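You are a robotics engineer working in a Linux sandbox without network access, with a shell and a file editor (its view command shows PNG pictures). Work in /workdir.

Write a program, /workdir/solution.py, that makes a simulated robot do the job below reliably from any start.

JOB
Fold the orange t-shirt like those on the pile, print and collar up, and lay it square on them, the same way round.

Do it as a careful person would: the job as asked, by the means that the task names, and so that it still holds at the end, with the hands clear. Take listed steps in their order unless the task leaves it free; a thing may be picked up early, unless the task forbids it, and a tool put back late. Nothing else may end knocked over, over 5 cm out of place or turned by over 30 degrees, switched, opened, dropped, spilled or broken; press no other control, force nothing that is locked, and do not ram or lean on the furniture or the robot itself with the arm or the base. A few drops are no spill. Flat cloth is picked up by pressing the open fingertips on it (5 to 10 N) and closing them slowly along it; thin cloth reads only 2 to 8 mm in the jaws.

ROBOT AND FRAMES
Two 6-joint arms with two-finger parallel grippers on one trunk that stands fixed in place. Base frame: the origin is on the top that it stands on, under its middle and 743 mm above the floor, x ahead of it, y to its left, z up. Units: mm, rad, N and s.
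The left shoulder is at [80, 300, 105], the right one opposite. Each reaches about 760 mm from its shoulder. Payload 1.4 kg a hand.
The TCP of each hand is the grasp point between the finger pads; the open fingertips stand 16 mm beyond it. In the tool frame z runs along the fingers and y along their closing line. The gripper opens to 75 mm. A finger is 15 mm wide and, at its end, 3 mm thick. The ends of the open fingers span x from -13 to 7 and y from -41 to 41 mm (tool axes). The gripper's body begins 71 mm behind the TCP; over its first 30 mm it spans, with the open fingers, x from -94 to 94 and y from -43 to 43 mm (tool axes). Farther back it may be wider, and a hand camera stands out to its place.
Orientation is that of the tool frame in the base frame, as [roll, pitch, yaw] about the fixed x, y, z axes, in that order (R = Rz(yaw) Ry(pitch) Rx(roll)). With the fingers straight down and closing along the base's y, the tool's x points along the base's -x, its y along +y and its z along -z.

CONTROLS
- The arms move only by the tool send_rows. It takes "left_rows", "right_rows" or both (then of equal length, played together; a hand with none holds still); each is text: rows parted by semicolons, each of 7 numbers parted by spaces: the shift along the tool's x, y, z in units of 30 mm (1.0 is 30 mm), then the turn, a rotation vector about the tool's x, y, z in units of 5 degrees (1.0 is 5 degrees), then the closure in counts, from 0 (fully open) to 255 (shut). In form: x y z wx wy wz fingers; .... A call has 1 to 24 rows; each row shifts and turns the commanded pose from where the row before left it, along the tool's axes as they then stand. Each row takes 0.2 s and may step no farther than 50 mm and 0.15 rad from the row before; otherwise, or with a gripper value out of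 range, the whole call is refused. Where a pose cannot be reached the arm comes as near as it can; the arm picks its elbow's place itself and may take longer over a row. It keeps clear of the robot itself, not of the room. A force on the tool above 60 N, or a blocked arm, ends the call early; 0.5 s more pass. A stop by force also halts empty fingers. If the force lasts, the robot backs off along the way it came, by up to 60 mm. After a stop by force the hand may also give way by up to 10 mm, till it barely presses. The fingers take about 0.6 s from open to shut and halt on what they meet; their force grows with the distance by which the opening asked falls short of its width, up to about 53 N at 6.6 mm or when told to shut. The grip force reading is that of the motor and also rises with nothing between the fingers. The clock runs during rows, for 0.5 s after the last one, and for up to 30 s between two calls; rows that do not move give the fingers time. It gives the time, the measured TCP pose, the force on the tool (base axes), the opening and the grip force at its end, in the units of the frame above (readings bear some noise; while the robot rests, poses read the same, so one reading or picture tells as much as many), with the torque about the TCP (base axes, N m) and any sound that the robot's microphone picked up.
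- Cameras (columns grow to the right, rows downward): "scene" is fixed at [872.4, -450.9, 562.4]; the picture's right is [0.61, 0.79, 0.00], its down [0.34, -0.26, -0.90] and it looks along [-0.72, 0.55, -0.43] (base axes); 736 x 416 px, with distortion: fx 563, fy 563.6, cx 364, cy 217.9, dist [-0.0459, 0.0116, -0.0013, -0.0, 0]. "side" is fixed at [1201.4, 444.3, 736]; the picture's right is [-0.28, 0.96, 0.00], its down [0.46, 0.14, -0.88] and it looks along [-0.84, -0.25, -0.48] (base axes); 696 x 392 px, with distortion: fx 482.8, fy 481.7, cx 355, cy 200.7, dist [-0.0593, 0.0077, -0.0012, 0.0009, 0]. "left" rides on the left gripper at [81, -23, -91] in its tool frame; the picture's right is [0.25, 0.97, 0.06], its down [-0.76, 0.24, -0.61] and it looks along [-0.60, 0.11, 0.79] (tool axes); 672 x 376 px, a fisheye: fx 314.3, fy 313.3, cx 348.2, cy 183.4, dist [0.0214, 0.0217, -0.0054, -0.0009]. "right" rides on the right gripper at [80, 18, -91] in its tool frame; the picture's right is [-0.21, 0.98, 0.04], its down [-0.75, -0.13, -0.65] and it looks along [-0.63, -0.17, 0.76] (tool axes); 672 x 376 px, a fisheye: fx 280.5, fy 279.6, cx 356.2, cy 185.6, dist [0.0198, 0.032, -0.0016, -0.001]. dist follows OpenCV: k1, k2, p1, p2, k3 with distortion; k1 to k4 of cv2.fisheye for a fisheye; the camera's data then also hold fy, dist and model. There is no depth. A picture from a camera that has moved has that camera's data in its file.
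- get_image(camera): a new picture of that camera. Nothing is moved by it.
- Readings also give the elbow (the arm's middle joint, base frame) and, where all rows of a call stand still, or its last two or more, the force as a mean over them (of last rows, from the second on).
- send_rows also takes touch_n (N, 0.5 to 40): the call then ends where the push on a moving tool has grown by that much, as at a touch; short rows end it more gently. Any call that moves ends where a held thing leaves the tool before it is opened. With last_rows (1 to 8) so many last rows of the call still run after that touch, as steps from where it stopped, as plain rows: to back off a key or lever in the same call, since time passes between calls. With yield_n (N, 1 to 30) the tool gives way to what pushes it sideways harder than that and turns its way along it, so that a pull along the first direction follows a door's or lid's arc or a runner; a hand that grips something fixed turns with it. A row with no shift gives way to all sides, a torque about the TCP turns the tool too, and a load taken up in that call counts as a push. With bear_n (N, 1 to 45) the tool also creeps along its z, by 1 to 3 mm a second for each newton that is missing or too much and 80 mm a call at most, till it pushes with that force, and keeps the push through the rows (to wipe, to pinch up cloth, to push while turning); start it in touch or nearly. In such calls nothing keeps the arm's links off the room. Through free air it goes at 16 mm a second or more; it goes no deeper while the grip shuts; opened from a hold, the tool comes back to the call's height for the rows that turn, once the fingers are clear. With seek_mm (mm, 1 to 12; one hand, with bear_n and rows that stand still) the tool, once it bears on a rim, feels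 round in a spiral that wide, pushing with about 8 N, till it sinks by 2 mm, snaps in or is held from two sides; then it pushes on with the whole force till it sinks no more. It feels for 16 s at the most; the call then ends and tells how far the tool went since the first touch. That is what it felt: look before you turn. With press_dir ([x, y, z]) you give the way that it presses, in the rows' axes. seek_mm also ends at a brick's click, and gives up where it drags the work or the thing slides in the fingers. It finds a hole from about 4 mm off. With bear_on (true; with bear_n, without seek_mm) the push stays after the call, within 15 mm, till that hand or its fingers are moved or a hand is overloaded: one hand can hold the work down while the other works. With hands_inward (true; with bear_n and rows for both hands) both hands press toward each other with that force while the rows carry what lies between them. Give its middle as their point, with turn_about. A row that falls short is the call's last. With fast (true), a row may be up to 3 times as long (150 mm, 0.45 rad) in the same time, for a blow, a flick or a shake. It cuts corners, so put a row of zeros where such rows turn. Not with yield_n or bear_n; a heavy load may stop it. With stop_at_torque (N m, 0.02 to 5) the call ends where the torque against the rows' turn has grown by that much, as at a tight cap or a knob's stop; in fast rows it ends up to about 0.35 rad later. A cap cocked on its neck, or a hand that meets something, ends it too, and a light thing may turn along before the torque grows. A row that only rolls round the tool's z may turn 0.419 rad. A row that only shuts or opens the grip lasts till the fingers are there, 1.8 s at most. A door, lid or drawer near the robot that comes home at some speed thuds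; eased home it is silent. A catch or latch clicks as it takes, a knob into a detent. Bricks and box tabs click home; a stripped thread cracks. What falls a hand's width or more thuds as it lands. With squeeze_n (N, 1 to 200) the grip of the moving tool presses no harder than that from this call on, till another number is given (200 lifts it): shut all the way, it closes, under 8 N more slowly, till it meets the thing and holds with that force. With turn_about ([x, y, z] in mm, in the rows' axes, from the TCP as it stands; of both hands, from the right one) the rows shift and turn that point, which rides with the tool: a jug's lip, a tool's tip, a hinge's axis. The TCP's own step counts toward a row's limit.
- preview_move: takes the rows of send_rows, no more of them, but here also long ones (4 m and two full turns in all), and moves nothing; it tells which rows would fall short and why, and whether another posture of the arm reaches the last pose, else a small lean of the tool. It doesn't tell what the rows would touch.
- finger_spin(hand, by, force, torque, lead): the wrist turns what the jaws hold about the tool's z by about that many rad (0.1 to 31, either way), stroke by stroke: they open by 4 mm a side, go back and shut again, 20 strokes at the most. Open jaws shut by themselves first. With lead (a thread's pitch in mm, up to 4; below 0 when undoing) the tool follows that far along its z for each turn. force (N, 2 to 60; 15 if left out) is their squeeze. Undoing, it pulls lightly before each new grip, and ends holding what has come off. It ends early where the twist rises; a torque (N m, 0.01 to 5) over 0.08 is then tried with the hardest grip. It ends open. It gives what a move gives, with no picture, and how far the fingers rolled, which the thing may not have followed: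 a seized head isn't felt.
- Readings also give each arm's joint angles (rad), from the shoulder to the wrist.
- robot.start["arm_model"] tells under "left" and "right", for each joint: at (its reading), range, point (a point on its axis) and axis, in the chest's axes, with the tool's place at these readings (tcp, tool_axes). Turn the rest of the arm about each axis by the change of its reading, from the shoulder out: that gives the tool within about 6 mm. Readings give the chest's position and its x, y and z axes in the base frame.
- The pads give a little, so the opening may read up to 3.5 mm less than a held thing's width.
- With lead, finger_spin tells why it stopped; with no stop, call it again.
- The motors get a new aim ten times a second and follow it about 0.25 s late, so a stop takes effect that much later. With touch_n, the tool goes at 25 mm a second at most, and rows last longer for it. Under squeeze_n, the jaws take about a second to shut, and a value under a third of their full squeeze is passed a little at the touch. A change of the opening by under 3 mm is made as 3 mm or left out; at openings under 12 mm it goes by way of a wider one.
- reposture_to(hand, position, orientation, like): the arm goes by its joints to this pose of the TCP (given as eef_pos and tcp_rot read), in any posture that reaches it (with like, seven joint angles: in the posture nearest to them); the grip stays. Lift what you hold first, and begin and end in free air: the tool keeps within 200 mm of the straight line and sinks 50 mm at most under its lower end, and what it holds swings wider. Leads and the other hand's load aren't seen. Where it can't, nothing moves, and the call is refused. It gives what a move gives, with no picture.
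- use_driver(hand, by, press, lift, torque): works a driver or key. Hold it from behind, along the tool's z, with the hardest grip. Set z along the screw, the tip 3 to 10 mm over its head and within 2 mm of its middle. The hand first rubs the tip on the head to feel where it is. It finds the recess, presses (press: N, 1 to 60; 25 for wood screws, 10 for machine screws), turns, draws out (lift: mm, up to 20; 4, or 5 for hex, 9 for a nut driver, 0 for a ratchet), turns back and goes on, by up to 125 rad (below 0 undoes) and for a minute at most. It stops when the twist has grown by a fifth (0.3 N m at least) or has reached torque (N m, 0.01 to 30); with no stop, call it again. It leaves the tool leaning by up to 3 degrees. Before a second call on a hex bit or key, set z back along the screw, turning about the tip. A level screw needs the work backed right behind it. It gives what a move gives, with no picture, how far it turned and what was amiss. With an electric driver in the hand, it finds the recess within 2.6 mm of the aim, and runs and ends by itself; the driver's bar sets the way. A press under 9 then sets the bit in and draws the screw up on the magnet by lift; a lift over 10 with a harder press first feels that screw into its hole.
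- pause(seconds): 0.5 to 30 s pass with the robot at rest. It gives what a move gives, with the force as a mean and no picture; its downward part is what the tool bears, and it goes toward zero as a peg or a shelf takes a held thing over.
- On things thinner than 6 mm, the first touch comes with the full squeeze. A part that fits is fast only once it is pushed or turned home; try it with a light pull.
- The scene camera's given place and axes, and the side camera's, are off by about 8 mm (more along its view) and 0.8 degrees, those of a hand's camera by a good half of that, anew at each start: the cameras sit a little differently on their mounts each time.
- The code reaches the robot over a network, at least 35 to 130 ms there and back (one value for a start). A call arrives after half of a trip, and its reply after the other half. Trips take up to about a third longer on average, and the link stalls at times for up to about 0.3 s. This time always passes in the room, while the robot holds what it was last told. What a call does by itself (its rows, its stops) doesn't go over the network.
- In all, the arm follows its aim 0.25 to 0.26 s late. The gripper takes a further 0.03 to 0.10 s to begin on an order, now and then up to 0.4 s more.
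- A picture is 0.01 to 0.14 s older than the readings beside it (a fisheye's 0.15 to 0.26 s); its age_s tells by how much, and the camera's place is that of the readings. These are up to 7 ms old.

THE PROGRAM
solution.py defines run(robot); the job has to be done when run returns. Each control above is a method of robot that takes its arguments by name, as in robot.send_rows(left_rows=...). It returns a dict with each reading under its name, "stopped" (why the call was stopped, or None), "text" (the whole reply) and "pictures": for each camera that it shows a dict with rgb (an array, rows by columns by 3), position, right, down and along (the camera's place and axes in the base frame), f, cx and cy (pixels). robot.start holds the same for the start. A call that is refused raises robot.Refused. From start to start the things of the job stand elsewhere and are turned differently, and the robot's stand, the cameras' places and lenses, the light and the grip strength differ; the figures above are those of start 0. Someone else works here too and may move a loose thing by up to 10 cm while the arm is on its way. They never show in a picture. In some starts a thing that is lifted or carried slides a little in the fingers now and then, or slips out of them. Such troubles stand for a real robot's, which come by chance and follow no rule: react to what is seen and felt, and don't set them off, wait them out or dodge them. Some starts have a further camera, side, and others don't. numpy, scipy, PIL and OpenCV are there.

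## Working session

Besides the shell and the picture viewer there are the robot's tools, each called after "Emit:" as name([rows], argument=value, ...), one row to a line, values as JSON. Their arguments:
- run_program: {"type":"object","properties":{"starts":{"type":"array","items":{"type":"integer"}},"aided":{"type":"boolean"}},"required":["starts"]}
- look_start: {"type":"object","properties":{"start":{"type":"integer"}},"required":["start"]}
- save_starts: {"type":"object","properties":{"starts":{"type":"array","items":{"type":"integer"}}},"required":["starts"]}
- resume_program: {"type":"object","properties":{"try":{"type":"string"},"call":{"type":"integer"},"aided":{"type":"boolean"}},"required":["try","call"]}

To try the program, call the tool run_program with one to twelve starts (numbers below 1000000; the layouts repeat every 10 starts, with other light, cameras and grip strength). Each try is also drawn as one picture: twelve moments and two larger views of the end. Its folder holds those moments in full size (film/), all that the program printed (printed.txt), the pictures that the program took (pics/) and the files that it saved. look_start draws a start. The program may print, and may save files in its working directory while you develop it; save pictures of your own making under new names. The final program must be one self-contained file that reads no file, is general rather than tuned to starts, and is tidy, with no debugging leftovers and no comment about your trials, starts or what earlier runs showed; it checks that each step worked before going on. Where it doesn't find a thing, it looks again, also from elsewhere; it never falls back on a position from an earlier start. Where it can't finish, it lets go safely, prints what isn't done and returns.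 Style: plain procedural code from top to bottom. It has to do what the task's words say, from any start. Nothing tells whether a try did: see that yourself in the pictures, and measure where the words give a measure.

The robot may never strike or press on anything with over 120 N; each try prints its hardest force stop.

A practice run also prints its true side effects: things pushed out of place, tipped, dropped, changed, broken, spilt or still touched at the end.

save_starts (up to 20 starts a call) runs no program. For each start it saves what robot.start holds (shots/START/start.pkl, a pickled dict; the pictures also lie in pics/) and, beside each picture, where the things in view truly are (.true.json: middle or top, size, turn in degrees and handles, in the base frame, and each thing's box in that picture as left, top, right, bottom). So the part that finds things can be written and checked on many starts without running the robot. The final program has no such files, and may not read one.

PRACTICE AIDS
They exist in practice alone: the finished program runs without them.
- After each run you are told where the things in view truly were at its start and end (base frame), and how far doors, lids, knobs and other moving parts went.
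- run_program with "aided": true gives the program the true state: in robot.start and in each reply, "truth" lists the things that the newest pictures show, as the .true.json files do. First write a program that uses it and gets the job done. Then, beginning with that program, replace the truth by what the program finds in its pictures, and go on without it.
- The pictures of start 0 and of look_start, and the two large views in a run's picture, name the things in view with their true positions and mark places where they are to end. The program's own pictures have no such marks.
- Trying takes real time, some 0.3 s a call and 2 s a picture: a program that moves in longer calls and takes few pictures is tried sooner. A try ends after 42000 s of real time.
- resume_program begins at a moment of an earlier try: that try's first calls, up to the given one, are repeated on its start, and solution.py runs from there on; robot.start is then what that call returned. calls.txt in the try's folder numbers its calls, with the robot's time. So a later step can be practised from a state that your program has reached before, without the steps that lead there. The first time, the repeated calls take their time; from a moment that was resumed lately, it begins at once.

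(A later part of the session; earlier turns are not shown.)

```bash
cd /workdir; cat src/c_move.py src/d_find.py
```

```text
# ---------------------------------------------------------------- moving the arms

PARKED = np.array([0.0, 0.0, 1.65, 1.35, 0.0, 0.0])
TRAVEL_HEIGHT = 115.0


def settle(rig, hand):
    """Makes the arm's command agree with where it stands, so that rows start from a known pose."""
    reply = rig["reply"]
    rig["joints"][hand] = read_joints(reply, hand)
    try:
        rig["reply"] = rig["robot"].reposture_to(hand=hand, position=list(reply[hand + "_eef_pos"]), orientation=list(reply[hand + "_tcp_rot"]))
    except rig["robot"].Refused:
        print("The %s arm goes on from its readings." % hand)


def rows_text(hand, q, way):
    """Rows that lead the tool from the motor angles q through the (motor angles, opening) entries of a way."""
    p, R = forward(hand, q)
    rows = []
    for q, opening in way:
        p1, R1 = forward(hand, q)
        step = [*(R.T @ (p1 - p) / 30), *(np.degrees(turn_of(R.T @ R1)) / 5)]
        rows.append(" ".join("%.5f" % v for v in step) + " %d" % round(np.clip(255 * (1 - opening / 75), 0, 255)))
        p, R = p1, R1
    return ";".join(rows)


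def stride(hand, a, b):
    """The length of the move from the motor angles a to b, in full rows, by its quickest part."""
    poses = [forward(hand, a + t * (b - a)) for t in np.linspace(0, 1, 7)]
    return 6 * max(max(np.linalg.norm(p1 - p) / 50, np.linalg.norm(turn_of(R.T @ R1)) / 0.15) for (p, R), (p1, R1) in zip(poses, poses[1:]))


def follow(rig, ways, pace=0.9):
    """Plays ways of equal length on one or both hands. Tells whether they ran to their end."""
    fine = {hand: [(rig["joints"][hand], rig["opening"][hand])] for hand in ways}
    for entries in zip(*ways.values()):
        count = int(max(stride(hand, fine[hand][-1][0], q) for hand, (q, _) in zip(ways, entries)) / pace) + 1
        for hand, (q, opening) in zip(ways, entries):
            last = fine[hand][-1][0]
            fine[hand] += [(last + (q - last) * (k + 1) / count, opening) for k in range(count)]
    for first in range(1, len(next(iter(fine.values()))), 24):
        parts = {hand: way[first:first + 24] for hand, way in fine.items()}
        rows = {hand + "_rows": rows_text(hand, rig["joints"][hand], part) for hand, part in parts.items()}
        rig["reply"] = reply = rig["robot"].send_rows(**rows, **({"fast": True} if pace > 1 else {}))
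        short = dict(re.findall(r"(left|right) hand out of reach[^:]*: row (\d+)", reply["text"]))
        for hand, part in parts.items():
            rig["joints"][hand], rig["opening"][hand] = part[min([len(part), *map(int, short.values())]) - 1]
            if reply["stopped"] or hand in short:
                rig["joints"][hand] = read_joints(reply, hand)
        if reply["stopped"] or short:
            rig["unsettled"].update(ways)
            return False
    return True


def within_reach(rig, ways):
    """Whether the robot would let the arms take these motor angles, one after the other."""
    rows = {}
    for hand, way in ways.items():
        q = rig["joints"][hand]
        rows[hand + "_rows"] = rows_text(hand, q, [(q, 40.0) for q in [*np.linspace(q, way[0], 9)[1:-1], *way]])
    try:
        text = rig["robot"].preview_move(**rows)["text"]
    except rig["robot"].Refused:
        return True
    return all(int(row) < 8 for listed in re.findall(r"fall short: row ([\d, ]+)", text) for row in listed.split(","))


def free_way(rig, goals):
    """The least gap on the way to these motor angles, when all joints turn together."""
    return min(clearance({hand: q + t * (goals.get(hand, q) - q) for hand, q in rig["joints"].items()}) for t in np.linspace(0.1, 1, 10))


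def lifted_way(rig, hand, goal, opening):
    """A way to these motor angles on which the fingertips stay over what stands on the table."""
    start = rig["joints"][hand]
    ends = [tip_pose(rig, hand, q)[0] for q in (start, goal)]
    way = []
    for t in (0.12, 0.35, 0.65, 0.9):
        q = start + t * (goal - start)
        tip, R = tip_pose(rig, hand, q)
        floor = min([rig["table"] + TRAVEL_HEIGHT] + [end[2] + np.linalg.norm((tip - end)[:2]) for end in ends])
        way.append((q if tip[2] >= floor else joints_for(rig, hand, np.r_[tip[:2], floor], R, q), opening))
    return way + [(goal, opening)]


def travel(rig, goals, openings=None):
    """Moves empty hands through free air: together if they keep clear of each other, else in turn or by way of parking."""
    parking = [{hand: parked(rig, hand)} for hand in HANDS]
    singles = [{hand: q} for hand, q in goals.items()]
    plans = [[goals], singles, singles[::-1], parking + singles, parking[::-1] + singles, parking + singles[::-1], parking[::-1] + singles[::-1]]
    needed = min(15.0, clearance(rig["joints"]) - 3, clearance({**rig["joints"], **goals}) - 3)
    for plan in plans:
        states = itertools.accumulate(plan, lambda joints, stage: {**joints, **stage}, initial=rig["joints"])
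        if all(free_way({"joints": joints}, stage) > needed for joints, stage in zip(states, plan)):
            break
    else:
        raise Unfinished("the arms are in each other's way")
    for stage in plan:
        ways = {hand: lifted_way(rig, hand, q, (openings or {}).get(hand, 0.0)) for hand, q in stage.items()}
        if not follow(rig, ways, pace=2.0):
            return False
    return True


def room_gap(rig, balls):
    """How far the balls stay inside the part of the room that is known to be free of walls."""
    return -(balls[..., :2] @ rig["room"][:, :2].T + rig["room"][:, 2] + balls[..., 3:]).max((-1, -2))


def rolling_gap(rig, hand, q):
    """The same for the arm and all that its camera sweeps when the hand rolls."""
    balls = arm_balls(hand, q)
    return room_gap(rig, np.r_[balls, [[*balls[-5:-3, :3].mean(0), 135]]])


def parked(rig, hand):
    """The arm drawn in, and turned away from a wall if there may be one."""
    for bearing in np.linspace(0, -0.5 * np.sign(BASE[hand][1]), 11):
        q = np.r_[bearing, PARKED[1:5], rig["joints"][hand][5]]
        if rolling_gap(rig, hand, q) > 0:
            break
    return q


def view_joints(rig, hand, target, eye, roll):
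    """Motor angles that bring the hand's camera near the place `eye`, with the target in the part that the fingers leave free."""
    others = np.r_[MAST_BALLS, arm_balls(OTHER[hand], parked(rig, OTHER[hand]))]

    def misses(q):
        place, axes = camera_pose(rig, hand, q)
        ray = unit(axes.T @ (target - place))
        balls = arm_balls(hand, q)
        room = min(gap(balls, others) - 40, gap(balls[-6:], balls[:3]) - 30, rolling_gap(rig, hand, q),
                   (balls[-6:, 2] - balls[-6:, 3]).min() - TRAVEL_HEIGHT)
        return np.r_[(place - eye) / [200, 200, 70], 2 * ray[0], 4 * (ray[1] + 0.32), 2 * (q[5] - roll), min(room, 0) / 5]

    low = np.maximum(Q_LOW + 0.05, [-9, 0, 0.6, -9, -9, -9])
    guess = np.clip([angle_of(eye[:2] - BASE[hand]) / 2, 0.3, 1.2, 1.3, 0, roll], low + 0.01, Q_HIGH - 0.06)
    return least_squares(misses, guess, bounds=(low, Q_HIGH - 0.03), max_nfev=25, ftol=1e-3).x


def look(rig, hand, target, eye, roll):
    """A view of the target by this hand's camera, with the other arm parked."""
    goals = {hand: view_joints(rig, hand, np.asarray(target, float), np.asarray(eye, float), roll), OTHER[hand]: parked(rig, OTHER[hand])}
    if not travel(rig, goals) and not travel(rig, goals):
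        raise Unfinished("the %s arm is blocked" % hand)
    while rig["unsettled"]:
        settle(rig, rig["unsettled"].pop())
    rig["reply"] = rig["robot"].pause(seconds=0.5)
    return take_view(rig, hand)


def make_rig(robot):
    reply = robot.start
    fixed = {camera: np.array(picture["position"][:2]) for camera, picture in reply.get("pictures", {}).items() if camera not in HANDS}
    joints = {hand: read_joints(reply, hand) for hand in HANDS}
    return {"robot": robot, "reply": reply, "first": dict(joints), "joints": joints, "unsettled": set(), "fixed": fixed,
            "opening": {hand: reply[hand + "_gripper_width"] for hand in HANDS}, "mount": {}, "orange": {}, "table": -5.0,
            "flaws": {**{hand: np.zeros(45) for hand in HANDS}, **{camera: np.zeros(6) for camera in fixed}}}


# ---------------------------------------------------------------- finding the table, the shirt and the pile

PLAN = make_grid([350, 0], 900, 5.0)

# Half the outline of a shirt, from the hem to the neck: along its length and across it, from the middle of its body.
HALF_SHIRT = np.array([[-200, 151], [30, 152], [17, 187], [102, 240], [149, 160], [190, 62], [201, 51], [191, 28], [188, 1]], float)
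SHIRT = np.r_[HALF_SHIRT, HALF_SHIRT[::-1] * [1, -1]]


def spot(thing, local):
    """Base-frame places of points given along and across a thing."""
    ahead = heading(thing["angle"])
    return thing["centre"] + thing.get("scale", 1.0) * np.asarray(local, float) @ [ahead, left_of(ahead)]


def along_outline(corners, step):
    return np.vstack([np.linspace(a, b, int(np.linalg.norm(b - a) / step) + 1, endpoint=False) for a, b in zip(corners, np.roll(corners, -1, 0))])


def filled(grid, corners):
    cells = ((corners - grid["corner"]) / grid["step"])[:, ::-1]
    return cv2.fillPoly(np.zeros(grid["xy"].shape[:2], np.uint8), [cells.round().astype(np.int32)], 1) > 0


def depth_in(mask, step):
    """How far each cell lies inside the mask; below zero outside it."""
    return step * np.where(mask, ndimage.distance_transform_edt(mask) - 0.5, 0.5 - ndimage.distance_transform_edt(~mask))


def joined_to(mask, seeds):
    labels = ndimage.label(mask)[0]
    return mask & np.isin(labels, labels[seeds & mask])


def steep_part(rig, view):
    return np.linalg.norm(PLAN["xy"] - view["place"][:2], axis=2) < 2.4 * (view["place"][2] - rig["table"])


def table_seen(rig, view):
    """The cells of the plan in which the view shows bare table top. Its colour is taken from around the cloth."""
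    steep = steep_part(rig, view)
    cloth = morph((from_above(view, "cloth", PLAN, rig["table"]) > 0.5) & steep, cv2.MORPH_OPEN, 9)
    bare = (from_above(view, "bare", PLAN, rig["table"]) > 0.99) & steep
    redness, yellowness, brightness = tones(from_above(view, "rgb", PLAN, rig["table"]))
    greenness = yellowness - redness
    ring = morph(cloth, cv2.MORPH_DILATE, 12) & bare & (greenness > 0.12)
    if ring.sum() < 200:
        return np.zeros_like(bare)
    red, yellow, bright, green = (np.median(layer[ring]) for layer in (redness, yellowness, brightness, greenness))
    table = bare & (redness < red + 0.1) & (yellowness > yellow - 0.2) & (greenness > 0.55 * green) & (np.abs(brightness - bright) < 0.5)
    return joined_to(morph(table, cv2.MORPH_OPEN, 1), ring)


def draw_plan(rig, views, known=False):
    """Notes where the views show table, cloth and other things, and from that the part of the room that has no walls.

    known: the cells that were free table before.
    """
    table = np.any([table_seen(rig, view) for view in views], 0)
    cloth, bare = (sum(from_above(view, layer, PLAN, rig["table"]) * steep_part(rig, view) for view in views) for layer in ("cloth", "bare"))
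    rig["top"] = (known | table) & ~morph((bare > 1.9) & (cloth < 0.1) & ~table, cv2.MORPH_OPEN, 3)
    rig["cloth"] = cloth > 0.5 + bare
    balls = np.vstack([arm_balls(hand, q) for hand, q in rig["first"].items()])
    rims = balls[:, None, :2] + (balls[:, None, 3:] + 25) * heading(np.arange(16) * np.pi / 8).T
    inner = morph(morph(rig["top"] | morph(rig["cloth"], cv2.MORPH_OPEN, 12), cv2.MORPH_CLOSE, 8), cv2.MORPH_ERODE, 6)
    cameras = [view["place"][:2] for view in views]
    rig["room"] = ConvexHull(np.vstack([*rims, PLAN["xy"][inner], cameras, *rig["fixed"].values()])).equations


def widest_cloth(rig):
    """The middle of the widest patch of cloth in the plan, and half its width."""
    depth = depth_in(rig["cloth"], PLAN["step"])
    deepest = joined_to(depth > depth.max() - 15, depth == depth.max())
    return PLAN["xy"][deepest].mean(0).astype(float), depth.max()


def nearer_hand(xy):
    return min(HANDS, key=lambda hand: np.linalg.norm(xy - BASE[hand]))


def look_around(rig, hand, centre, stands, z=0.0):
    """Views of a place. A stand gives the aim's and the camera's offsets (outward, sideways), the camera's height and the roll."""
    sign = 1.0 if rig["joints"][hand][5] + 0.001 * BASE[hand][1] > 0 else -1.0
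    out = unit(centre - BASE[hand])
    axes = np.array([out, sign * left_of(out)])
    return [look(rig, hand, [*(centre + np.array(aim) @ axes), z], [*(centre + np.array(eye) @ axes), height], sign * roll)
            for aim, eye, height, roll in stands]


WIDE_STANDS = [((0, 90), (0, 70), 450, 1.9), ((0, -90), (0, -90), 450, 1.9)]
VARIED_STANDS = [((40, 50), (60, 120), 260, 1.2), ((60, 0), (-40, 0), 240, 0.0), ((-60, 0), (-120, 0), 240, -0.3),
                 ((0, -50), (0, -120), 260, -1.2), ((0, -70), (0, -60), 420, -1.9), ((0, 90), (0, 80), 420, -1.9)]
NEAR_STANDS = [((0, 0), (-30, 95), 340, 1.9), ((0, 0), (-110, 0), 330, 1.9), ((0, 0), (10, -85), 340, 1.9)]


def survey(rig):
    """Finds the cloth, and calibrates both arms on its weave. Returns the views that were taken, and the cloth's middle."""
    start = rig["robot"].start
    views = [make_view({**rig, "reply": start}, camera, picture) for camera, picture in start["pictures"].items()]
    draw_plan(rig, views)
    for hand in HANDS:
        settle(rig, hand)
    searches = [np.array(xy, float) for xy in ((330, 80), (330, -80), (380, 330), (380, -330))]
    for attempt in range(7):
        centre, radius = widest_cloth(rig)
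        if radius < (110 if attempt else 50):
            centre = searches[attempt % len(searches)]
        views += look_around(rig, nearer_hand(centre), centre, WIDE_STANDS)
        draw_plan(rig, views)
        centre, radius = widest_cloth(rig)
        if radius < 110:
            continue
        near = nearer_hand(centre)
        views = look_around(rig, OTHER[near], centre, WIDE_STANDS + VARIED_STANDS)
        views += look_around(rig, near, centre, WIDE_STANDS + VARIED_STANDS)
        views += [take_view(rig, camera) for camera in rig["fixed"]]
        grid = make_grid(centre, 190, 1.4)
        marks = [weave_marks(rig, view, grid, CLOTH_TOP) for view in views]
        richest = np.argsort([-len(m["xy"]) for m in marks])[:2]
        pairs = {(min(i, j), max(i, j)) for i in range(len(views)) for j in (*richest, 0, 8, max(i - 1, 0)) if i != j}
        ties = [link for i, j in sorted(pairs) for link in tie(marks[i], marks[j], CLOTH_TOP, 1.5, 110)]
        if len(ties) >= 15:
            calibrate(rig, ties)
            if np.percentile([link["miss"] for link in ties], 90) < 1.3 and max(np.abs(v["play"] / PLAY_SPREAD).max() for v in views) < 4:
                draw_plan(rig, views)
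                return views, widest_cloth(rig)[0]
        for flaws in rig["flaws"].values():
            flaws[:] = 0
        views = views[-4:]
    raise Unfinished("no shirt was found lying open on the table")


def fresh_map(rig, views, centre, half, height, top):
    """A map of cloth that is about `height` high, with the views first brought into agreement on it."""
    grid = make_grid(centre, min(half, 200), 1.3)
    marks = [weave_marks(rig, view, grid, height) for view in views]
    ties = [link for a, b in itertools.combinations(marks, 2) for link in tie(a, b, height, min(2 * height - 8, 40), 30)]
    if ties:
        calibrate(rig, ties, play_only=True)
    return cloth_map(rig, views, centre, half, top)


def fit_outline(grid, depth, outline_of, x, extra=lambda x: []):
    """The values x, near the given ones, for which the points outline_of(x) lie best on the edge of a mask; and the misfit."""
    def misses(step):
        return np.r_[sample(grid, depth, outline_of(x + step - 100), -60), extra(x + step - 100)]

    for softness in (25, 4):
        fit = least_squares(misses, np.full(len(x), 100.0), loss="cauchy", f_scale=softness, diff_step=0.005, max_nfev=30)
        x = x + fit.x - 100
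    return x, fit.cost


def fit_shirt(chart, sides, near=None):
    """Lays the outline of a shirt, folded in to `sides` (right, left), on the map. near: the shirt as it was last known."""
    grid = chart["grid"]
    rim = along_outline(SHIRT, 6)
    creases = np.array([[v, side] for side in sides if abs(side) < 150 for v in range(-180, 170, 40)]).reshape(-1, 2)
    points = np.r_[rim[(rim[:, 1] > sides[0] + 15) & (rim[:, 1] < sides[1] - 15)], creases]
    depth = depth_in(chart["cloth"], grid["step"])
    middle = grid["xy"][joined_to(depth > 0.6 * depth.max(), depth == depth.max())].mean(0)

    def posed(x):
        return {"centre": x[:2], "angle": x[2] / 200, "scale": near["scale"] if near else 1 + x[3] / 200}

    angles = near["angle"] + np.array([-0.5, 0, 0.5]) if near else np.arange(12) * np.pi / 6
    fits = [fit_outline(grid, depth, lambda x: spot(posed(x), points), np.r_[middle, 200 * a, 0], lambda x: 0.2 * x[3]) for a in angles]
    shirt = posed(min(fits, key=lambda fit: fit[1])[0])
    outline = np.c_[SHIRT[:, 0], np.clip(SHIRT[:, 1], *sides)]
    return {**shirt, "chart": chart, "sides": list(sides), "outline": outline, "covered": chart["cloth"][filled(grid, spot(shirt, outline))].mean()}


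def packet_outline(length, width):
    half = np.array([[-length / 2, width / 2], [length / 2 - 17, width / 2], *(HALF_SHIRT[-4:] + [length / 2 - 201, 0])])
    return np.r_[half, half[::-1] * [1, -1]]


def fit_packet(chart, lowest):
    """The folded shirt in the map that rises over `lowest`, or None. Its collar lies at the end that the print leaves free."""
    grid = chart["grid"]
    high = morph(chart["cloth"] & (chart["height"] > lowest), cv2.MORPH_CLOSE, 12)
    depth = depth_in(ndimage.binary_fill_holes(high), grid["step"])
    if depth.max() < 45:
        return None
    core = joined_to(depth > 30, depth == depth.max())
    body = ndimage.binary_fill_holes(morph(chart["cloth"], cv2.MORPH_CLOSE, 8)) & (depth_in(core, grid["step"]) > -60)
    depth = depth_in(body, grid["step"])
    middle, ink = grid["xy"][body].mean(0), (chart["ink"] > 0.5) & (depth > 12)
    corners = len(packet_outline(1, 1))
    blend = np.array([np.eye(corners)[k] * t + np.eye(corners)[k - 1] * (1 - t) for k in range(corners)
                      for t in (np.linspace(0.15, 0.85, 16) if k in (0, 1, corners - 1) else [0.5])])

    def posed(x):
        return {"centre": x[:2], "angle": x[2] / 100, "scale": 1.0, "size": x[3:], "outline": packet_outline(*x[3:])}

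    def misfit(fit):
        return fit[1] + (30 * local_of(posed(fit[0]), grid["xy"][ink].mean(0))[0] if ink.any() else 0)

    fits = [fit_outline(grid, depth, lambda x: spot(posed(x), blend @ posed(x)["outline"]), np.r_[middle, 100 * a, 195, 160])
            for a in np.arange(8) * np.pi / 4]
    packet = posed(min(fits, key=misfit)[0])
    beyond = (np.abs(local_of(packet, grid["xy"][morph(body, cv2.MORPH_OPEN, 3)])) - packet["size"] / 2).max()
    return {**packet, "chart": chart, "height": np.percentile(chart["height"][core], [50, 95]), "beyond": beyond, "print": ink.sum() * grid["step"] ** 2}


def edge_from(thing, local, toward):
    """Where the cloth ends, going from a point of the thing in a direction of the thing."""
    ray = spot(thing, np.asarray(local, float) + np.arange(0, 260.0)[:, None] * unit(toward))
    outside = sample(thing["chart"]["grid"], thing["chart"]["cloth"], ray) < 0.5
    return ray[outside.argmax() if outside.any() else -1]


def local_of(thing, xy):
    ahead = heading(thing["angle"])
    return (np.asarray(xy) - thing["centre"]) @ np.column_stack([ahead, left_of(ahead)]) / thing.get("scale", 1.0)
```

```bash
cd /workdir; cat src/e_grip.py src/f_fold.py
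```

```text
# ---------------------------------------------------------------- gripping and leading cloth

PRESS = 7.0
BITE = 22.0
OBSTACLE_HEIGHT = 72.0


def tool_axes(closing, lean=0.0):
    """Fingers down and closing along this heading, then leaned about the closing line."""
    return turn(np.multiply.outer(closing, UP)) @ [[0, 1, 0], [1, 0, 0], [0, 0, -1]] @ turn(np.multiply.outer(lean, AXES[1]))


def pinch_axes(out, twists, leans=np.linspace(-0.8, 0.8, 9)):
    """The tool axes that can pinch an edge which faces the heading `out`, and their costs."""
    flip, twist, lean = np.array(list(itertools.product((0, np.pi), twists, leans))).T
    return tool_axes(out + flip + twist, lean), twist ** 2 + 0.7 * lean ** 2


def check_points(grip):
    """A few poses of a grip: with the fingers still open, and along its course."""
    course = grip["course"]
    first = (course[0][0] + 0.8 * grip["opening"] * np.r_[grip["out"], 0], course[0][1])
    return [first] + [course[k] for k in np.linspace(0, len(course) - 1, 7).round().astype(int)]


def obstacle_gap(rig, balls):
    """How far the balls stay from all that may stand on the table."""
    beside, over = sample(PLAN, rig["free"], balls[..., :2], -50), balls[..., 2] - rig["table"] - OBSTACLE_HEIGHT
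    return (np.where((beside > 0) & (over > 0), np.hypot(beside, over), np.maximum(beside, over)) - balls[..., 3]).min(-1)


def crowding(rig, balls):
    """A cost for an arm that comes close to the robot itself, the table, things on it, or where walls may be."""
    wrist = balls[..., [-9, -8, -7, -6, -1], :]
    low = (wrist[..., 2] - wrist[..., 3]).min(-1) - rig["table"]
    tight = np.minimum.reduce([own_gap(balls) - 35, low - 15, obstacle_gap(rig, balls[..., -9:, :]) - 18])
    return (np.minimum(tight, 0) / 15) ** 2 + (np.minimum(room_gap(rig, balls), 0) / 200) ** 2


def hand_choices(rig, hand, grip, count):
    """The best ways in which this hand can make a grip and lead it along its course: costs, tool axes, balls at the check points."""
    axes, costs = grip["axes"]
    tips, turns = map(np.array, zip(*check_points(grip)))
    q = inverse(hand, tips, turns @ axes[:, None])
    costs = costs + (overreach(q[:, :2], 0.05).max(1) / 0.06) ** 2 + grip["strict"] * (overreach(q) ** 2).sum(1)
    best = np.argsort(costs)[:2 * count]
    balls = arm_balls(hand, q[best])
    costs = costs[best] + crowding(rig, balls).sum(1)
    order = np.argsort(costs)[:count]
    return costs[order], axes[best[order]], balls[order, :, 7:]


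def plan_grips(rig, grips, count=16):
    """Ways to share one or two grips among the hands, the cheapest first: (cost, each hand's grip with its tool axes)."""
    plans = []
    for order in itertools.permutations(HANDS, len(grips)):
        if grips[0].get("hand", order[0]) != order[0]:
            continue
        costs, axes, balls = zip(*(hand_choices(rig, hand, grip, count) for hand, grip in zip(order, grips)))
        total = costs[0]
        if len(grips) == 2:
            total = np.add.outer(*costs) + (np.minimum(gap(balls[0][:, None], balls[1][None]).min(-1) - 40, 0) / 20) ** 2
        for picks in np.ndindex(total.shape):
            plans.append((total[picks], {hand: {**grip, "R": R[k]} for hand, grip, R, k in zip(order, grips, axes, picks)}))
    return sorted(plans, key=lambda plan: plan[0])


def course_joints(rig, hand, grip, course, q=None):
    way = []
    for tip, G in course:
        q = joints_for(rig, hand, tip, G @ grip["R"], q)
        way.append(q)
    return way


def choose(rig, plans, limit):
    """The cheapest of the plans that the robot can follow, or None if all of those cost more than the limit."""
    for cost, plan in [plans[k] for k in (0, 1, 2, 3, 5, 7, 11, 16, 24, 36, 54, 80, 120) if k < len(plans) and plans[k][0] < limit]:
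        ways = {hand: np.array(course_joints(rig, hand, grip, check_points(grip))) for hand, grip in plan.items()}
        balls = [arm_balls(hand, way) for hand, way in ways.items()]
        if min(obstacle_gap(rig, b[:, -9:]).min() for b in balls) > 0 and (len(balls) == 1 or gap(*balls).min() > 12) and within_reach(rig, ways):
            return plan
    return None


def approach(rig, goals, openings):
    """Brings hands to the given motor angles, two of them from apart. A hand without a goal is parked."""
    poses = {hand: tip_pose(rig, hand, q) for hand, q in goals.items()}
    first = {hand: goals.get(hand, parked(rig, hand)) for hand in HANDS}
    if len(goals) == 2 and free_way(rig, goals) < 40:
        for hand, (tip, R) in poses.items():
            first[hand] = joints_for(rig, hand, tip + 80 * unit(tip - poses[OTHER[hand]][0]) + 25 * UP, R, goals[hand])
    return travel(rig, first, openings) and follow(rig, {hand: [(q, openings[hand])] for hand, q in goals.items()})


def pressing(hand, q, force):
    """The motor angles that make the soft joints press the fingertips down with this force."""
    places, frames = link_frames(hand, q)
    tip = places[5] + frames[5] @ (TCP + TIP)
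    torques = np.cross(np.einsum("jab,jb->ja", frames, AXES), tip - places) @ (-force * UP)
    return np.clip(q + torques / STIFFNESS, Q_LOW - 0.02, Q_HIGH + 0.02)


def pinch_joints(rig, hand, grip, opening, height):
    """Motor angles at which the inner finger stands over the grip's place, whatever the opening."""
    R = grip["R"]
    outward = R[:, 1] * np.sign(R[:2, 1] @ grip["out"])
    return joints_for(rig, hand, grip["course"][0][0] + outward * max(opening - 5, 0) / 2 + height * UP, R, level=300)


def pinch(rig, plan):
    """Presses the open fingertips down astride the edges, and sweeps the outer fingers in. Tells whether all hands hold cloth."""
    hover = {hand: pinch_joints(rig, hand, grip, grip["opening"], 70) for hand, grip in plan.items()}
    if not approach(rig, hover, {hand: grip["opening"] for hand, grip in plan.items()}):
        return False
    steps = int(max(grip["opening"] for grip in plan.values()) / 5)
    ways = {}
    for hand, grip in plan.items():
        wide = grip["opening"]
        ways[hand] = [(pinch_joints(rig, hand, grip, wide, height), wide) for height in (40, 18, 6)]
        ways[hand] += [(pressing(hand, pinch_joints(rig, hand, grip, wide, 0), share * PRESS), wide) for share in (0.3, 0.7, 1.0)]
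        ways[hand] += [(pressing(hand, pinch_joints(rig, hand, grip, opening, 0), PRESS + 0.1 * (k % 2)), opening)
                       for k, opening in enumerate([*np.linspace(wide, 0, steps + 1)[1:], 0])]
    return follow(rig, ways) and holding(rig, plan)


def holding(rig, hands):
    return all(rig["reply"][hand + "_gripper_width"] > 0.7 for hand in hands)


def lead(rig, plan, part=slice(None), pace=0.9):
    """Leads the gripped cloth along a part of its course. Tells whether it is still held."""
    ways = {}
    for hand, grip in plan.items():
        q, ways[hand] = rig["joints"][hand], []
        for tip, G in grip["course"][part]:
            q = joints_for(rig, hand, tip, G @ grip["R"], q)
            ways[hand].append((q, 0.0))
    return follow(rig, ways, pace) and holding(rig, plan)


def let_go(rig, hands, opening=28.0):
    """Opens the fingers and draws them out of the cloth the way they point."""
    ways = {}
    for hand in hands:
        q, ways[hand] = rig["joints"][hand], []
        tip, R = tip_pose(rig, hand, q)
        upper = R[:, 1] * R[2, 1]
        for share, back, rise in ((0.5, 0.2, 0), (1, 0.5, 0), (1, 3, 0), (1, 14, 0), (1, 28, 4), (1, 36, 30), (1, 36, 60)):
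            q = joints_for(rig, hand, tip + upper * share * opening / 2 - back * R[:, 2] + rise * UP, R, q)
            ways[hand].append((q, share * opening))
    return follow(rig, ways)


def fold_course(rig, start, end, landing, arch=0.7, lean=0.7):
    """The fingertips' arc from a grip to where it is laid down, with the hand leaning ahead more and more."""
    axis = np.r_[left_of(unit(end - start)), 0.0]
    radius = np.linalg.norm(end - start) / 2
    return [(np.r_[(start + end) / 2 + (start - end) / 2 * np.cos(t), rig["table"] + 1 + arch * radius * np.sin(t) + landing * t / np.pi],
             turn(axis * lean * t / np.pi)) for t in np.linspace(0, np.pi, 13)]


def slide_course(rig, at, thing, goal):
    """The course of a point of a thing that is slid to another place and angle."""
    angle = goal["angle"] - thing["angle"]
    return [(np.r_[thing["centre"] + t * (goal["centre"] - thing["centre"]) + turn(UP * angle * t)[:2, :2] @ (at - thing["centre"]),
                   rig["table"] + 2], turn(UP * angle * t)) for t in np.linspace(0, 1, 13)]


def slide(rig, plan):
    """Presses open fingertips lightly on the cloth and slides it along."""
    ways = {}
    for hand, grip in plan.items():
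        q, ways[hand] = None, []
        first, last = grip["course"][0], grip["course"][-1]
        stops = [(first, height) for height in (90, 45, 20, 6, 0)] + [(stop, 0) for stop in grip["course"]] + [(last, height) for height in (0, 5, 25, 90)]
        for (tip, G), height in stops:
            q = joints_for(rig, hand, tip + height * UP, G @ grip["R"], q, level=300)
            ways[hand].append((q if height else pressing(hand, q, 3.5), grip["opening"]))
    return (approach(rig, {hand: way[0][0] for hand, way in ways.items()}, {hand: grip["opening"] for hand, grip in plan.items()})
            and follow(rig, ways, pace=0.6))


# ---------------------------------------------------------------- making room for a step

def footing(rig, outline, poses):
    """Costs for an outline that lies beyond the free table at these poses (x, y, angle)."""
    ahead = np.moveaxis(heading(poses[..., 2, None]), 0, -1)
    xy = poses[..., None, :2] + outline[:, :1] * ahead + outline[:, 1:] * ahead[..., ::-1] * [-1, 1]
    return ((np.minimum(sample(PLAN, rig["free"], xy, -50) - 10, 0) / 25) ** 2).sum(-1)


def moved(thing, pose):
    return {**thing, "centre": pose[:2], "angle": pose[2]}


def best_place(rig, thing, grips_at):
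    """Where the thing should be slid so that the grips that grips_at gives for it are easy: the cost, and the thing there."""
    outline = along_outline(thing["outline"] * thing["scale"], 45)
    here = np.r_[thing["centre"], thing["angle"]]
    steps = np.stack(np.meshgrid(np.arange(-15, 16), np.arange(-22, 23), np.arange(-18, 19)), -1).reshape(-1, 3)
    moves = steps * [20, 20, np.pi / 18]
    inside = sample(PLAN, rig["free"], here[:2] + moves[:, :2]) > 0.4 * np.ptp(outline[outline[:, 0] < 0, 1])
    steps, moves = steps[inside], moves[inside]
    effort = np.linalg.norm(moves / [700, 700, 2.5], axis=1) + 0.4 * moves.any(1) + footing(rig, outline, here + moves)
    steps, moves, effort = (a[effort < 12] for a in (steps, moves, effort))
    for t in (0.2, 0.4, 0.6, 0.8):
        effort += 0.15 * np.maximum(footing(rig, outline, here + t * moves) - footing(rig, outline, here), 0)
    costs = {}

    def cost_at(k):
        if k not in costs:
            costs[k] = effort[k] + plan_grips(rig, grips_at(moved(thing, here + moves[k])), 5)[0][0]
        return costs[k]

    left, least = effort.copy(), 50.0
    while len(left) and left.min() < least and len(costs) < 300:
        k = left.argmin()
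        least = min(least, cost_at(k))
        left[np.abs(steps - steps[k]).sum(1) <= (2 if costs[k] < 15 else 4)] = np.inf
    for _ in range(3):
        for best in sorted(costs, key=costs.get)[:2]:
            for k in np.flatnonzero((np.abs(steps - steps[best]).sum(1) == 1) & (effort < costs[best])):
                cost_at(k)
    if not costs:
        return np.inf, thing
    best = min(costs, key=costs.get)
    return costs[best], moved(thing, here + moves[best])


# ---------------------------------------------------------------- folding

def fold_grip(rig, thing, at, toward, end, landing, opening=40.0, twists=(-0.6, -0.3, 0, 0.3, 0.6), arch=0.7, lean=1.0):
    """A pinch at a point of the thing, at an edge that faces `toward`, which is then laid over to the point `end`."""
    out = unit(spot(thing, toward) - thing["centre"])
    return {"out": out, "opening": opening, "axes": pinch_axes(angle_of(out), twists), "strict": 0.3,
            "course": fold_course(rig, spot(thing, at), spot(thing, end), landing, arch, lean)}
```

```bash
cd /workdir; cat dev/x.py dev/e8.py dev/spy.py dev/mk.py dev/ed.py dev/t17.py
```

```text
def chart_of(rig, centre, half, height, top, hands=HANDS):
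    views = [v for h in hands for v in look_around(rig, h, centre, WIDE_STANDS if half > 200 else NEAR_STANDS[::2] if len(hands) == 2 else NEAR_STANDS, height)]
    return fresh_map(rig, views, centre, half, height, top)

def see_packet(rig, near, tag, hands=HANDS):
    TAG[0] = tag + ' look'
    chart = chart_of(rig, near['centre'], 190, 35, 80, hands)
    xy = chart['grid']['xy'][joined_to(morph(chart['cloth'], cv2.MORPH_OPEN, 15), np.linalg.norm(chart['grid']['xy'] - near['centre'], axis=2) < 50)]
    c, size, a = cv2.minAreaRect(xy); box = cv2.boxPoints((c, size, a)); a = np.radians(a); a = near['angle'] + wrap(4 * (a - near['angle'])) / 4
    keep_map(chart, tag, [box]); print(tag, c, size, np.degrees(a))
    return {'centre': np.array(c), 'angle': a, 'chart': chart}

def shove(rig, thing, goal, points, opening=60):
    grips = [{'opening': opening, 'axes': pinch_axes(0, np.linspace(-1.5, 1.5, 7)), 'strict': 2, 'course': slide_course(rig, spot(thing, p), thing, goal)} for p in points]
    plans = plan_grips(rig, grips); plan = choose(rig, plans, 100); print('slide', plans[0][0], list(plan))
    return slide(rig, plan)

def pin(rig, hand, at, closing, force=4, opening=70):
    R = min((tool_axes(closing + f) for f in (0, np.pi)), key=lambda R: -R[:2, 0] @ unit(BASE[hand] - BASE[OTHER[hand]]) - 3 * min(0, leeway(inverse(hand, np.r_[at, 30], R))))
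    J = lambda z: joints_for(rig, hand, np.r_[at, rig['table'] + z], R, level=300)
    return J

def scoop(rig, hand, edge, a, tilt, depth, force, pinat=None, wide=75, grip=0):
    out = heading(a)
    R = max((turn(np.r_[left_of(out), 0] * tilt) @ tool_axes(a + f) for f in (0, np.pi)), key=lambda R: R[:2, 0] @ (BASE[hand] - BASE[OTHER[hand]]))
    outward = R[:, 1] * np.sign(R[:2, 1] @ out)
    J = lambda s, w, z: joints_for(rig, hand, np.r_[edge - s * out, rig['table'] + 3 * np.sin(tilt) + z] - outward * w / 2, R, level=300)
    print('q', J(-20, wide, 0), J(depth, wide, 0), tip_pose(rig, hand, J(-20, wide, 0))[1][:, 2], R[:, 2])
    goals, openings = {hand: J(-25, wide, 70)}, {hand: wide}
    if pinat is not None:
        o = OTHER[hand]; K = pin(rig, o, pinat, a + np.pi / 2); goals[o] = K(100); openings[o] = 70
    approach(rig, goals, openings)
    if pinat is not None: follow(rig, {o: [(K(z), 70) for z in (60, 30, P.get('pinz', 12))]})
    follow(rig, {hand: [(J(-25, wide, z), wide) for z in (40, 18, 6)] + [(pressing(hand, J(-25, wide, 0), k * force), wide) for k in (.5, 1)]})
    say(rig, 'down'); snap(rig, 'down', [hand])
    for s0, s1 in ((-25, 25), (25, depth)):
        follow(rig, {hand: [(pressing(hand, J(s, wide, 0), force), wide) for s in np.linspace(s0, s1, 7)[1:]]})
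        say(rig, 'in', [hand]); snap(rig, 'in', [hand])
    snap(rig, 'in', ['side'])
    if pinat is not None: follow(rig, {o: [(K(z), 70) for z in (30, 60, 130)]})
    follow(rig, {hand: [(J(depth, w, z), w) for w, z in ((60, 4), (45, 9), (30, 14), (max(15, grip), 18), (grip, 20), (grip, 20.1), (grip, 20.2))]})
    say(rig, 'shut', [hand]); snap(rig, 'shut', [hand])
    return J

def flip_and_put(rig, hand, edge, a, tilt, depth, dip, pace, flip=True):
    out = heading(a); side = np.r_[left_of(out), 0]; tip, R = tip_pose(rig, hand, rig['joints'][hand]); cams = [hand, OTHER[hand], 'scene']
    def way(stops):
        q, w = rig['joints'][hand], []
        for s, z, pitch, roll, opening in stops:
            q = joints_for(rig, hand, np.r_[edge - s * out, rig['table'] + z], turn(-side * pitch) @ R @ turn([0, 0, roll]), q); w.append((q, opening))
        return {hand: w}
    full = -np.pi * np.sign(rig['joints'][hand][5]) * flip; H = 135
    follow(rig, way([(depth, 60, 0, 0, 0), (depth + 10, H, dip / 2, 0, 0)])); say(rig, 'up', [hand]); snap(rig, 'up', cams)
    if flip: follow(rig, way([(depth + 10, H, dip * (0.5 + 0.5 * min(1, 2 * np.sin(np.pi * t))), full * t, 0) for t in np.linspace(0, 1, 9)[1:]]), pace); say(rig, 'rolled', [hand]); snap(rig, 'rolled', cams)
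    follow(rig, way([(depth + 10, 90, dip / 4, full, 0), (depth, 55, 0, full, 0), (depth - 25, 18, 0, full, 0)])); say(rig, 'put', [hand]); snap(rig, 'put', cams)
    follow(rig, way([(depth - 25 - s, z + w / 2, 0, full, w) for s, w, z in ((0, 25, 12), (0, 50, 6), (0, 70, 4), (30, 70, 4), (60, 70, 4), (85, 70, 4), (85, 70, 80))]))

def see(rig, shirt, sides, tag, height=8):
    TAG[0] = tag + ' look'
    chart = chart_of(rig, shirt['centre'], 290, height, 50)
    s = fit_shirt(chart, sides, shirt)
    keep_map(chart, tag, [spot(s, np.c_[SHIRT[:, 0], np.clip(SHIRT[:, 1], *sides)])])
    print('shirt', tag, s['centre'], np.degrees(s['angle']), s['covered'], 'edges', [[int(local_of(s, edge_from(s, (v, 0), (0, d)))[1]) for v in (-180, -100, 0, 80, 160)] for d in (-1, 1)])
    say(rig, tag, []); return s

def edge_grip(rig, shirt, local, toward, twists=(-.6, -.3, 0, .3, .6), bite=BITE, opening=40):
    out = unit(spot(shirt, toward) - shirt['centre'])
    at = edge_from(shirt, local, toward) - bite * out
    return {'at': at, 'out': out, 'opening': opening, 'axes': pinch_axes(angle_of(out), twists), 'strict': 0.3}

def do(rig, grips, tag, pics=True):
    t = time.time(); plans = plan_grips(rig, grips); plan = choose(rig, plans, 100)
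    print('plan', tag, plans[0][0], [c for c, p in plans if p is plan], '%.1f s' % (time.time() - t), {h: (g['at'], g['R'][:, 1], g['R'][:, 2]) for h, g in plan.items()})
    print('pinch', pinch(rig, plan)); say(rig, tag + ' shut', plan)
    if pics:
        print('lead', lead(rig, plan, slice(0, 8))); snap(rig, tag + ' mid', ['scene', 'side', *plan])
    print('lead', lead(rig, plan, slice(8 if pics else 0, None))); say(rig, tag + ' over', plan)
    if pics: snap(rig, tag + ' over', ['scene', 'side', *plan])
    let_go(rig, plan)

def bare(thing): return {k: v for k, v in thing.items() if k != 'chart'}
def mark(rig, tag, **more):
    rig['reply'] = rig['robot'].pause(seconds=0.5); checkpoint(rig, tag, **more)

def carry_lay(rig, hand, packet, pile, depth, a, grip, H=115, over=25, pitch=0.0, roll=0.0, pics=True):
    tip, R = tip_pose(rig, hand, rig['joints'][hand]); yaw = wrap(pile['angle'] - packet['angle'])
    end = spot(pile, local_of(packet, tip[:2])); out = heading(a + yaw); cams = [hand, 'scene', OTHER[hand]]
    def way(stops):
        q, w = rig['joints'][hand], []
        for xy, z, t, k, opening in stops:
            G = turn(UP * yaw * t) @ turn(np.r_[left_of(heading(a)), 0] * pitch * k) @ turn(-np.r_[left_of(heading(packet['angle'])), 0] * roll * k)
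            q = joints_for(rig, hand, np.r_[xy, z], G @ R, q); w.append((q, opening))
        return {hand: w}
    top = pile['top']; far = end - over * out
    follow(rig, way([(tip[:2], 60, 0, .3, grip), (tip[:2], top + H, 0, 1, grip)] + [(tip[:2] + t * (far - tip[:2]), top + H, t, 1, grip) for t in (.25, .5, .75, 1)]))
    say(rig, 'above', [hand]); snap(rig, 'above', cams)
    follow(rig, way([(far, top + 70, 1, .5, grip), (far, top + 45, 1, 0, grip), ((far + end) / 2, top + 25, 1, 0, grip), (end, top + 14, 1, 0, grip)])); say(rig, 'put', [hand]); snap(rig, 'put', cams)
    follow(rig, way([(end + s * out, top + z + w / 2, 1, 0, w) for s, w, z in ((0, 25, 6), (0, 50, 2), (0, 60, 0), (20, 60, 0), (45, 60, 0), (70, 60, 0), (100, 60, 0), (100, 60, 80))]))

def main(rig):
    V = variant(rig['robot']) // 10
    views, centre = survey(rig); rig['relief'] = np.zeros(PLAN['xy'].shape[:2]); say(rig, 'surveyed', [])
    chart = cloth_map(rig, [views[i] for i in (0, 1, 8, 9, 14, 15)], centre, 290, 40)
    shirt = fit_shirt(chart, (-300, 300))
    goal = {**shirt, 'centre': np.array([345., -25]), 'angle': np.radians(100)}
    shove(rig, shirt, goal, [(110, 0), (-110, 0)]); sides = [-300, 300]
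    shirt = see(rig, goal, sides, 'flat')
    for n, d in enumerate((1, -1)):
        grips = [edge_grip(rig, shirt, (95, 195 * d), (-.53, .85 * d)), edge_grip(rig, shirt, (-178, 100 * d), (0, d))]
        for g, landing in zip(grips, (18 + 10 * n, 18)):
            v, u = local_of(shirt, g['at'])
            g['course'] = fold_course(rig, g['at'], spot(shirt, (v, 2 * 91 * d - u)), landing, .7, 1.0)
        do(rig, grips, 'side%d' % n, False); sides[(d + 1) // 2] = 80 * d
        shirt = see(rig, shirt, sides, 'side%d' % n, 12 + 6 * n)
    goal = {**shirt, 'centre': np.array([340., 20]), 'angle': np.radians(25)}
    shove(rig, shirt, goal, [(110, 0), (-110, 0)]); shirt = see(rig, goal, sides, 'strip', 18)
    mark(rig, 'strip', shirt=bare(shirt))
    F = V % 6
    if F in (0, 1, 2): grips = [edge_grip(rig, shirt, (120, 60 * d), (1, 0), (-.3, 0, .3), bite=(25, 38, 38)[F], opening=(45, 60, 60)[F]) for d in (1, -1)]
    if F == 3: grips = [edge_grip(rig, shirt, (160, 0), (0, d), (-.3, 0, .3), bite=25, opening=50) for d in (1, -1)]
    if F in (4, 5): grips = [edge_grip(rig, shirt, (120, 0), (1, 0), (0,), bite=(25, 55)[F - 4], opening=(45, 72)[F - 4])]
    for g in grips:
        v, u = local_of(shirt, g['at'])
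        g['course'] = fold_course(rig, g['at'], spot(shirt, (-v + 5, u)), 35, .55 if F == 2 else .8, .9)
    do(rig, grips, 'half')
    packet = see_packet(rig, {'centre': spot(shirt, (-100, 0)), 'angle': shirt['angle'] + np.pi}, 'packet', ['right'])
    mark(rig, 'packet', packet=bare(packet))
    goal = {'centre': np.array([440., 55]), 'angle': np.radians(120)}
    shove(rig, packet, goal, [(0, 0)], 75)
    packet = see_packet(rig, goal, 'slid', ['right'])
    vc, depth, pinned, grip, pitch, roll = [(0, 80, 1, 0, 0, 0), (25, 80, 1, 0, 0, 0), (45, 80, 1, 0, 0, 0), (25, 80, 0, 0, 0, 0), (25, 80, 1, 15, 0, 0), (25, 80, 1, 0, .4, 0),
        (25, 80, 1, 0, 0, .4), (10, 80, 1, 20, .4, 0), (25, 50, 1, 0, 0, 0), (10, 80, 1, 0, .3, 0), (10, 90, 0, 0, 0, 0), (25, 80, 1, 0, -.4, 0)][V]
    edge = edge_from(packet, (vc, 0), (0, 1)); mark(rig, 'slid', packet=bare(packet), edge=edge)
    a = packet['angle'] + np.pi / 2; P['pinz'] = 18
    scoop(rig, 'right', edge, a, 1.3, depth, 1.0, spot(packet, (0, -55)) if pinned else None, grip=grip)
    t = TRUTH['folded club t-shirt']; pile = {'centre': np.array(t['centre'][:2]), 'angle': np.radians(121), 'top': t['top_z']}
    travel(rig, {'left': view_joints(rig, 'left', np.r_[pile['centre'], 90], np.r_[480, 200, 300], 0)})
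    carry_lay(rig, 'right', packet, pile, depth, a, grip, pitch=pitch, roll=roll)
    TAG[0] = 'laid look'; keep_map(chart_of(rig, pile['centre'], 190, 80, 130, ['right']), 'laid', [np.array(t['corners'])[:, :2]])
    travel(rig, {h: parked(rig, h) for h in HANDS}); snap(rig, 'end', ['scene'])


import time, pickle, builtins
T0 = time.time()
LOG = []
TAG = ['']
TRUTH = {}
def print(*a):
    with open('dbg.txt', 'a') as f: builtins.print(*a, file=f)
np.set_printoptions(precision=2, suppress=True, linewidth=200)
class Spy:
    def __init__(s, robot):
        s.r = robot; s.start = robot.start; s.Refused = robot.Refused; s.last = robot.start; s.n = 0
        s.note(s.start)
        for c, p in s.start.get('pictures', {}).items(): s.keep(c, p, s.start)
    def note(s, r):
        for t in sorted(r.get('truth') or [], key=lambda t: t['centre'][2]): TRUTH[t['name']] = t
    def keep(s, c, p, r):
        p = dict(p); p['png'] = cv2.imencode('.jpg', np.asarray(p.pop('rgb'))[:, :, ::-1], [1, 97, cv2.IMWRITE_JPEG_SAMPLING_FACTOR, cv2.IMWRITE_JPEG_SAMPLING_FACTOR_444])[1]
        e = dict(tag=TAG[0], cam=c, pic=p, truth=r.get('truth'), call=s.n, reply={k: v for k, v in s.last.items() if k not in ('pictures', 'text', 'truth')})
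        LOG.append(e)
    def __getattr__(s, name):
        def call(**k):
            r = getattr(s.r, name)(**k); s.n += 1; s.note(r)
            if name == 'get_image': s.keep(k['camera'], r['pictures'][k['camera']], r)
            elif name != 'preview_move':
                s.last = r
                notes = [l for l in r['text'].split('\n') if not l.startswith(('left_', 'right_', 'chest', 'clock')) and 'allow a turn' not in l]
                if (notes and name == 'send_rows') or r['stopped']: print('NOTE', s.n, name, r['stopped'], notes)
            return r
        return call
def dump(rig=None):
    if rig: LOG.append(dict(tag='rig', rig={k: v for k, v in rig.items() if k in ('flaws', 'mount', 'orange', 'table', 'fixed')}))
    pickle.dump(LOG, open('log.pkl', 'wb'))
def snap(rig, tag, cams=('scene', 'side')):
    old = TAG[0]; TAG[0] = tag
    for c in cams:
        try: rig['robot'].get_image(camera=c)
        except Exception as e: print('no pic', c)
    TAG[0] = old
def say(rig, tag, hands=HANDS):
    r = rig['reply']; TAG[0] = tag
    print('== %s call %d clock %.1f real %.0f' % (tag, rig['robot'].n, r['clock'], time.time() - T0))
    for h in hands:
        q = read_joints(r, h); tip = tip_pose(rig, h, q)[0]
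        print('   ', h, tip.round(1), 'off', (tip - tip_pose(rig, h, rig['joints'][h])[0]).round(1), 'q', q, 'F', r[h + '_ft_force'], 'w', r[h + '_gripper_width'])
def variant(robot):
    return KEYS.get(tuple(np.round(robot.start['pictures']['scene']['position']).astype(int).tolist()), -1)
def run(robot):
    rig = make_rig(Spy(robot))
    try: main(rig)
    except Exception:
        import traceback; print(traceback.format_exc()); builtins.print(traceback.format_exc()[-150:])
    dump(rig)
def keep_map(chart, tag, lines=()):
    LOG.append(dict(tag=tag, map=dict(corner=chart['grid']['corner'], step=chart['grid']['step'], cloth=np.packbits(chart['cloth']), height=chart['height'].astype('u1'),
        rgb=cv2.imencode('.jpg', chart['rgb'].astype('u1'), [1, 92])[1]), lines=[np.array(l) for l in lines], things=dict(TRUTH)))
def checkpoint(rig, tag, **more):
    import copy
    st = {k: copy.deepcopy(v) for k, v in rig.items() if k not in ('robot', 'reply')}
    LOG.append(dict(tag=tag, call=rig['robot'].n, state=st, more=more)); print('CHECKPOINT', tag, rig['robot'].n)
def restore(rig):
    import zlib, base64
    cks = pickle.loads(zlib.decompress(base64.b85decode(CKS)))
    ck = min(cks, key=lambda c: abs(c['clock'] - rig['reply']['clock']))
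    rig.update(ck['state']); TRUTH.update(ck['truth']); print('restored', ck['tag'], ck['call'], P)
    return ck['more']
def pop_variant():
    import fcntl
    with open('/workdir/dev/queue.txt', 'r+') as f:
        fcntl.flock(f, fcntl.LOCK_EX); lines = f.read().split('\n'); f.seek(0); f.truncate(); f.write('\n'.join(lines[1:]))
    P.update(eval('dict(%s)' % lines[0])); print('variant', P)
import sys,glob,json,os,pickle,zlib,base64
keys={tuple(int(round(v)) for v in json.load(open(f))['position']):int(f.split('/')[3]) for f in glob.glob('/workdir/shots/*/pics/000_scene.json')}
text=''.join(open(f).read() for f in sorted(glob.glob('/workdir/src/*.py')))
names=[a for a in sys.argv[1:] if '=' not in a];o=dict(a.split('=',1) for a in sys.argv[1:] if '=' in a)
if names:
    text+=''.join(open(f'/workdir/dev/{n}.py').read() for n in ['spy']+names)+f'\nKEYS={keys}\n'
    cks=[]
    for c in filter(None,o.pop('ck','').split(',')):
        run,tag=c.split(':');L=pickle.load(open(f'/workdir/runs/{run}/log.pkl','rb'))
        i=[k for k,e in enumerate(L) if 'state' in e and tag in (e['tag'],str(e['call']))][-1]
        th={t['name']:t for e in L[:i] for t in sorted(e.get('truth') or [],key=lambda t:t['centre'][2])}
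        cks.append({**L[i],'clock':[e['reply']['clock'] for e in L[:i] if 'reply' in e][-1],'truth':th})
    text+='CKS=%r\nP=%r\n'%(base64.b85encode(zlib.compress(pickle.dumps(cks))),{k:eval(v) for k,v in o.items()})
open('/workdir/solution.py','w').write(text)
import re,glob
def find(pat):
    f=[p for p in sorted(glob.glob('/workdir/src/*.py')) if pat in open(p).read()]; assert len(f)==1,(pat[:70],f); return f[0]
def sub(old,new):
    path=find(old);s=open(path).read(); assert s.count(old)==1,(path,old[:60],s.count(old)); open(path,'w').write(s.replace(old,new))
def fn(name,new):
    path=find('def %s('%name);s=open(path).read()
    m=re.search(r'^def %s\(.*\n(?:(?:[ \t].*)?\n)*?(?=\n*(?:\S|\Z))'%name,s,re.M); assert m,name
    open(path,'w').write(s[:m.start()]+new.strip('\n')+'\n'+s[m.end():] if new.strip() else (s[:m.start()]+s[m.end():].lstrip('\n')).rstrip('\n')+'\n')
from off import *
A=[];B=[]
for s in (10,11,12,13,14,15,17,18,19):
    rig,V,T=calibrated(s);W=[v for v in V if v['tag']=='pile'];t=T['folded club t-shirt'];c=np.array(t['centre'][:2]);t0=time.time()
    ch=fresh_map(rig,W,c+[10,-10],170,45,75);p=fit_packet(ch,25)
    print(s,'off',local_of(p,c),'ang %.1f'%np.degrees(wrap(p['angle'])),'board',T['shirt board']['yaw'],'size',p['size'],'h',p['height']+rig['table'],t['top_z'],'beyond %.0f print %.0f'%(p['beyond'],p['print']),local_of(p,np.array(t['corners'])[:,:2]).round().tolist(),'%.1fs'%(time.time()-t0))
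    im=ch['rgb'].astype('u1');im[ch['ink']>.5]//=2;cv2.polylines(im,[np.array([px(ch['grid'],q) for q in spot(p,p['outline'])])],True,(0,255,255))
    A.append(np.vstack([label(up(im),s),up((cv2.applyColorMap(np.clip(ch['height']*255/75,0,255).astype('u1'),cv2.COLORMAP_TURBO)[:,:,::-1]*ch['cloth'][...,None]).astype('u1'))]))
sheet(A,5)
```

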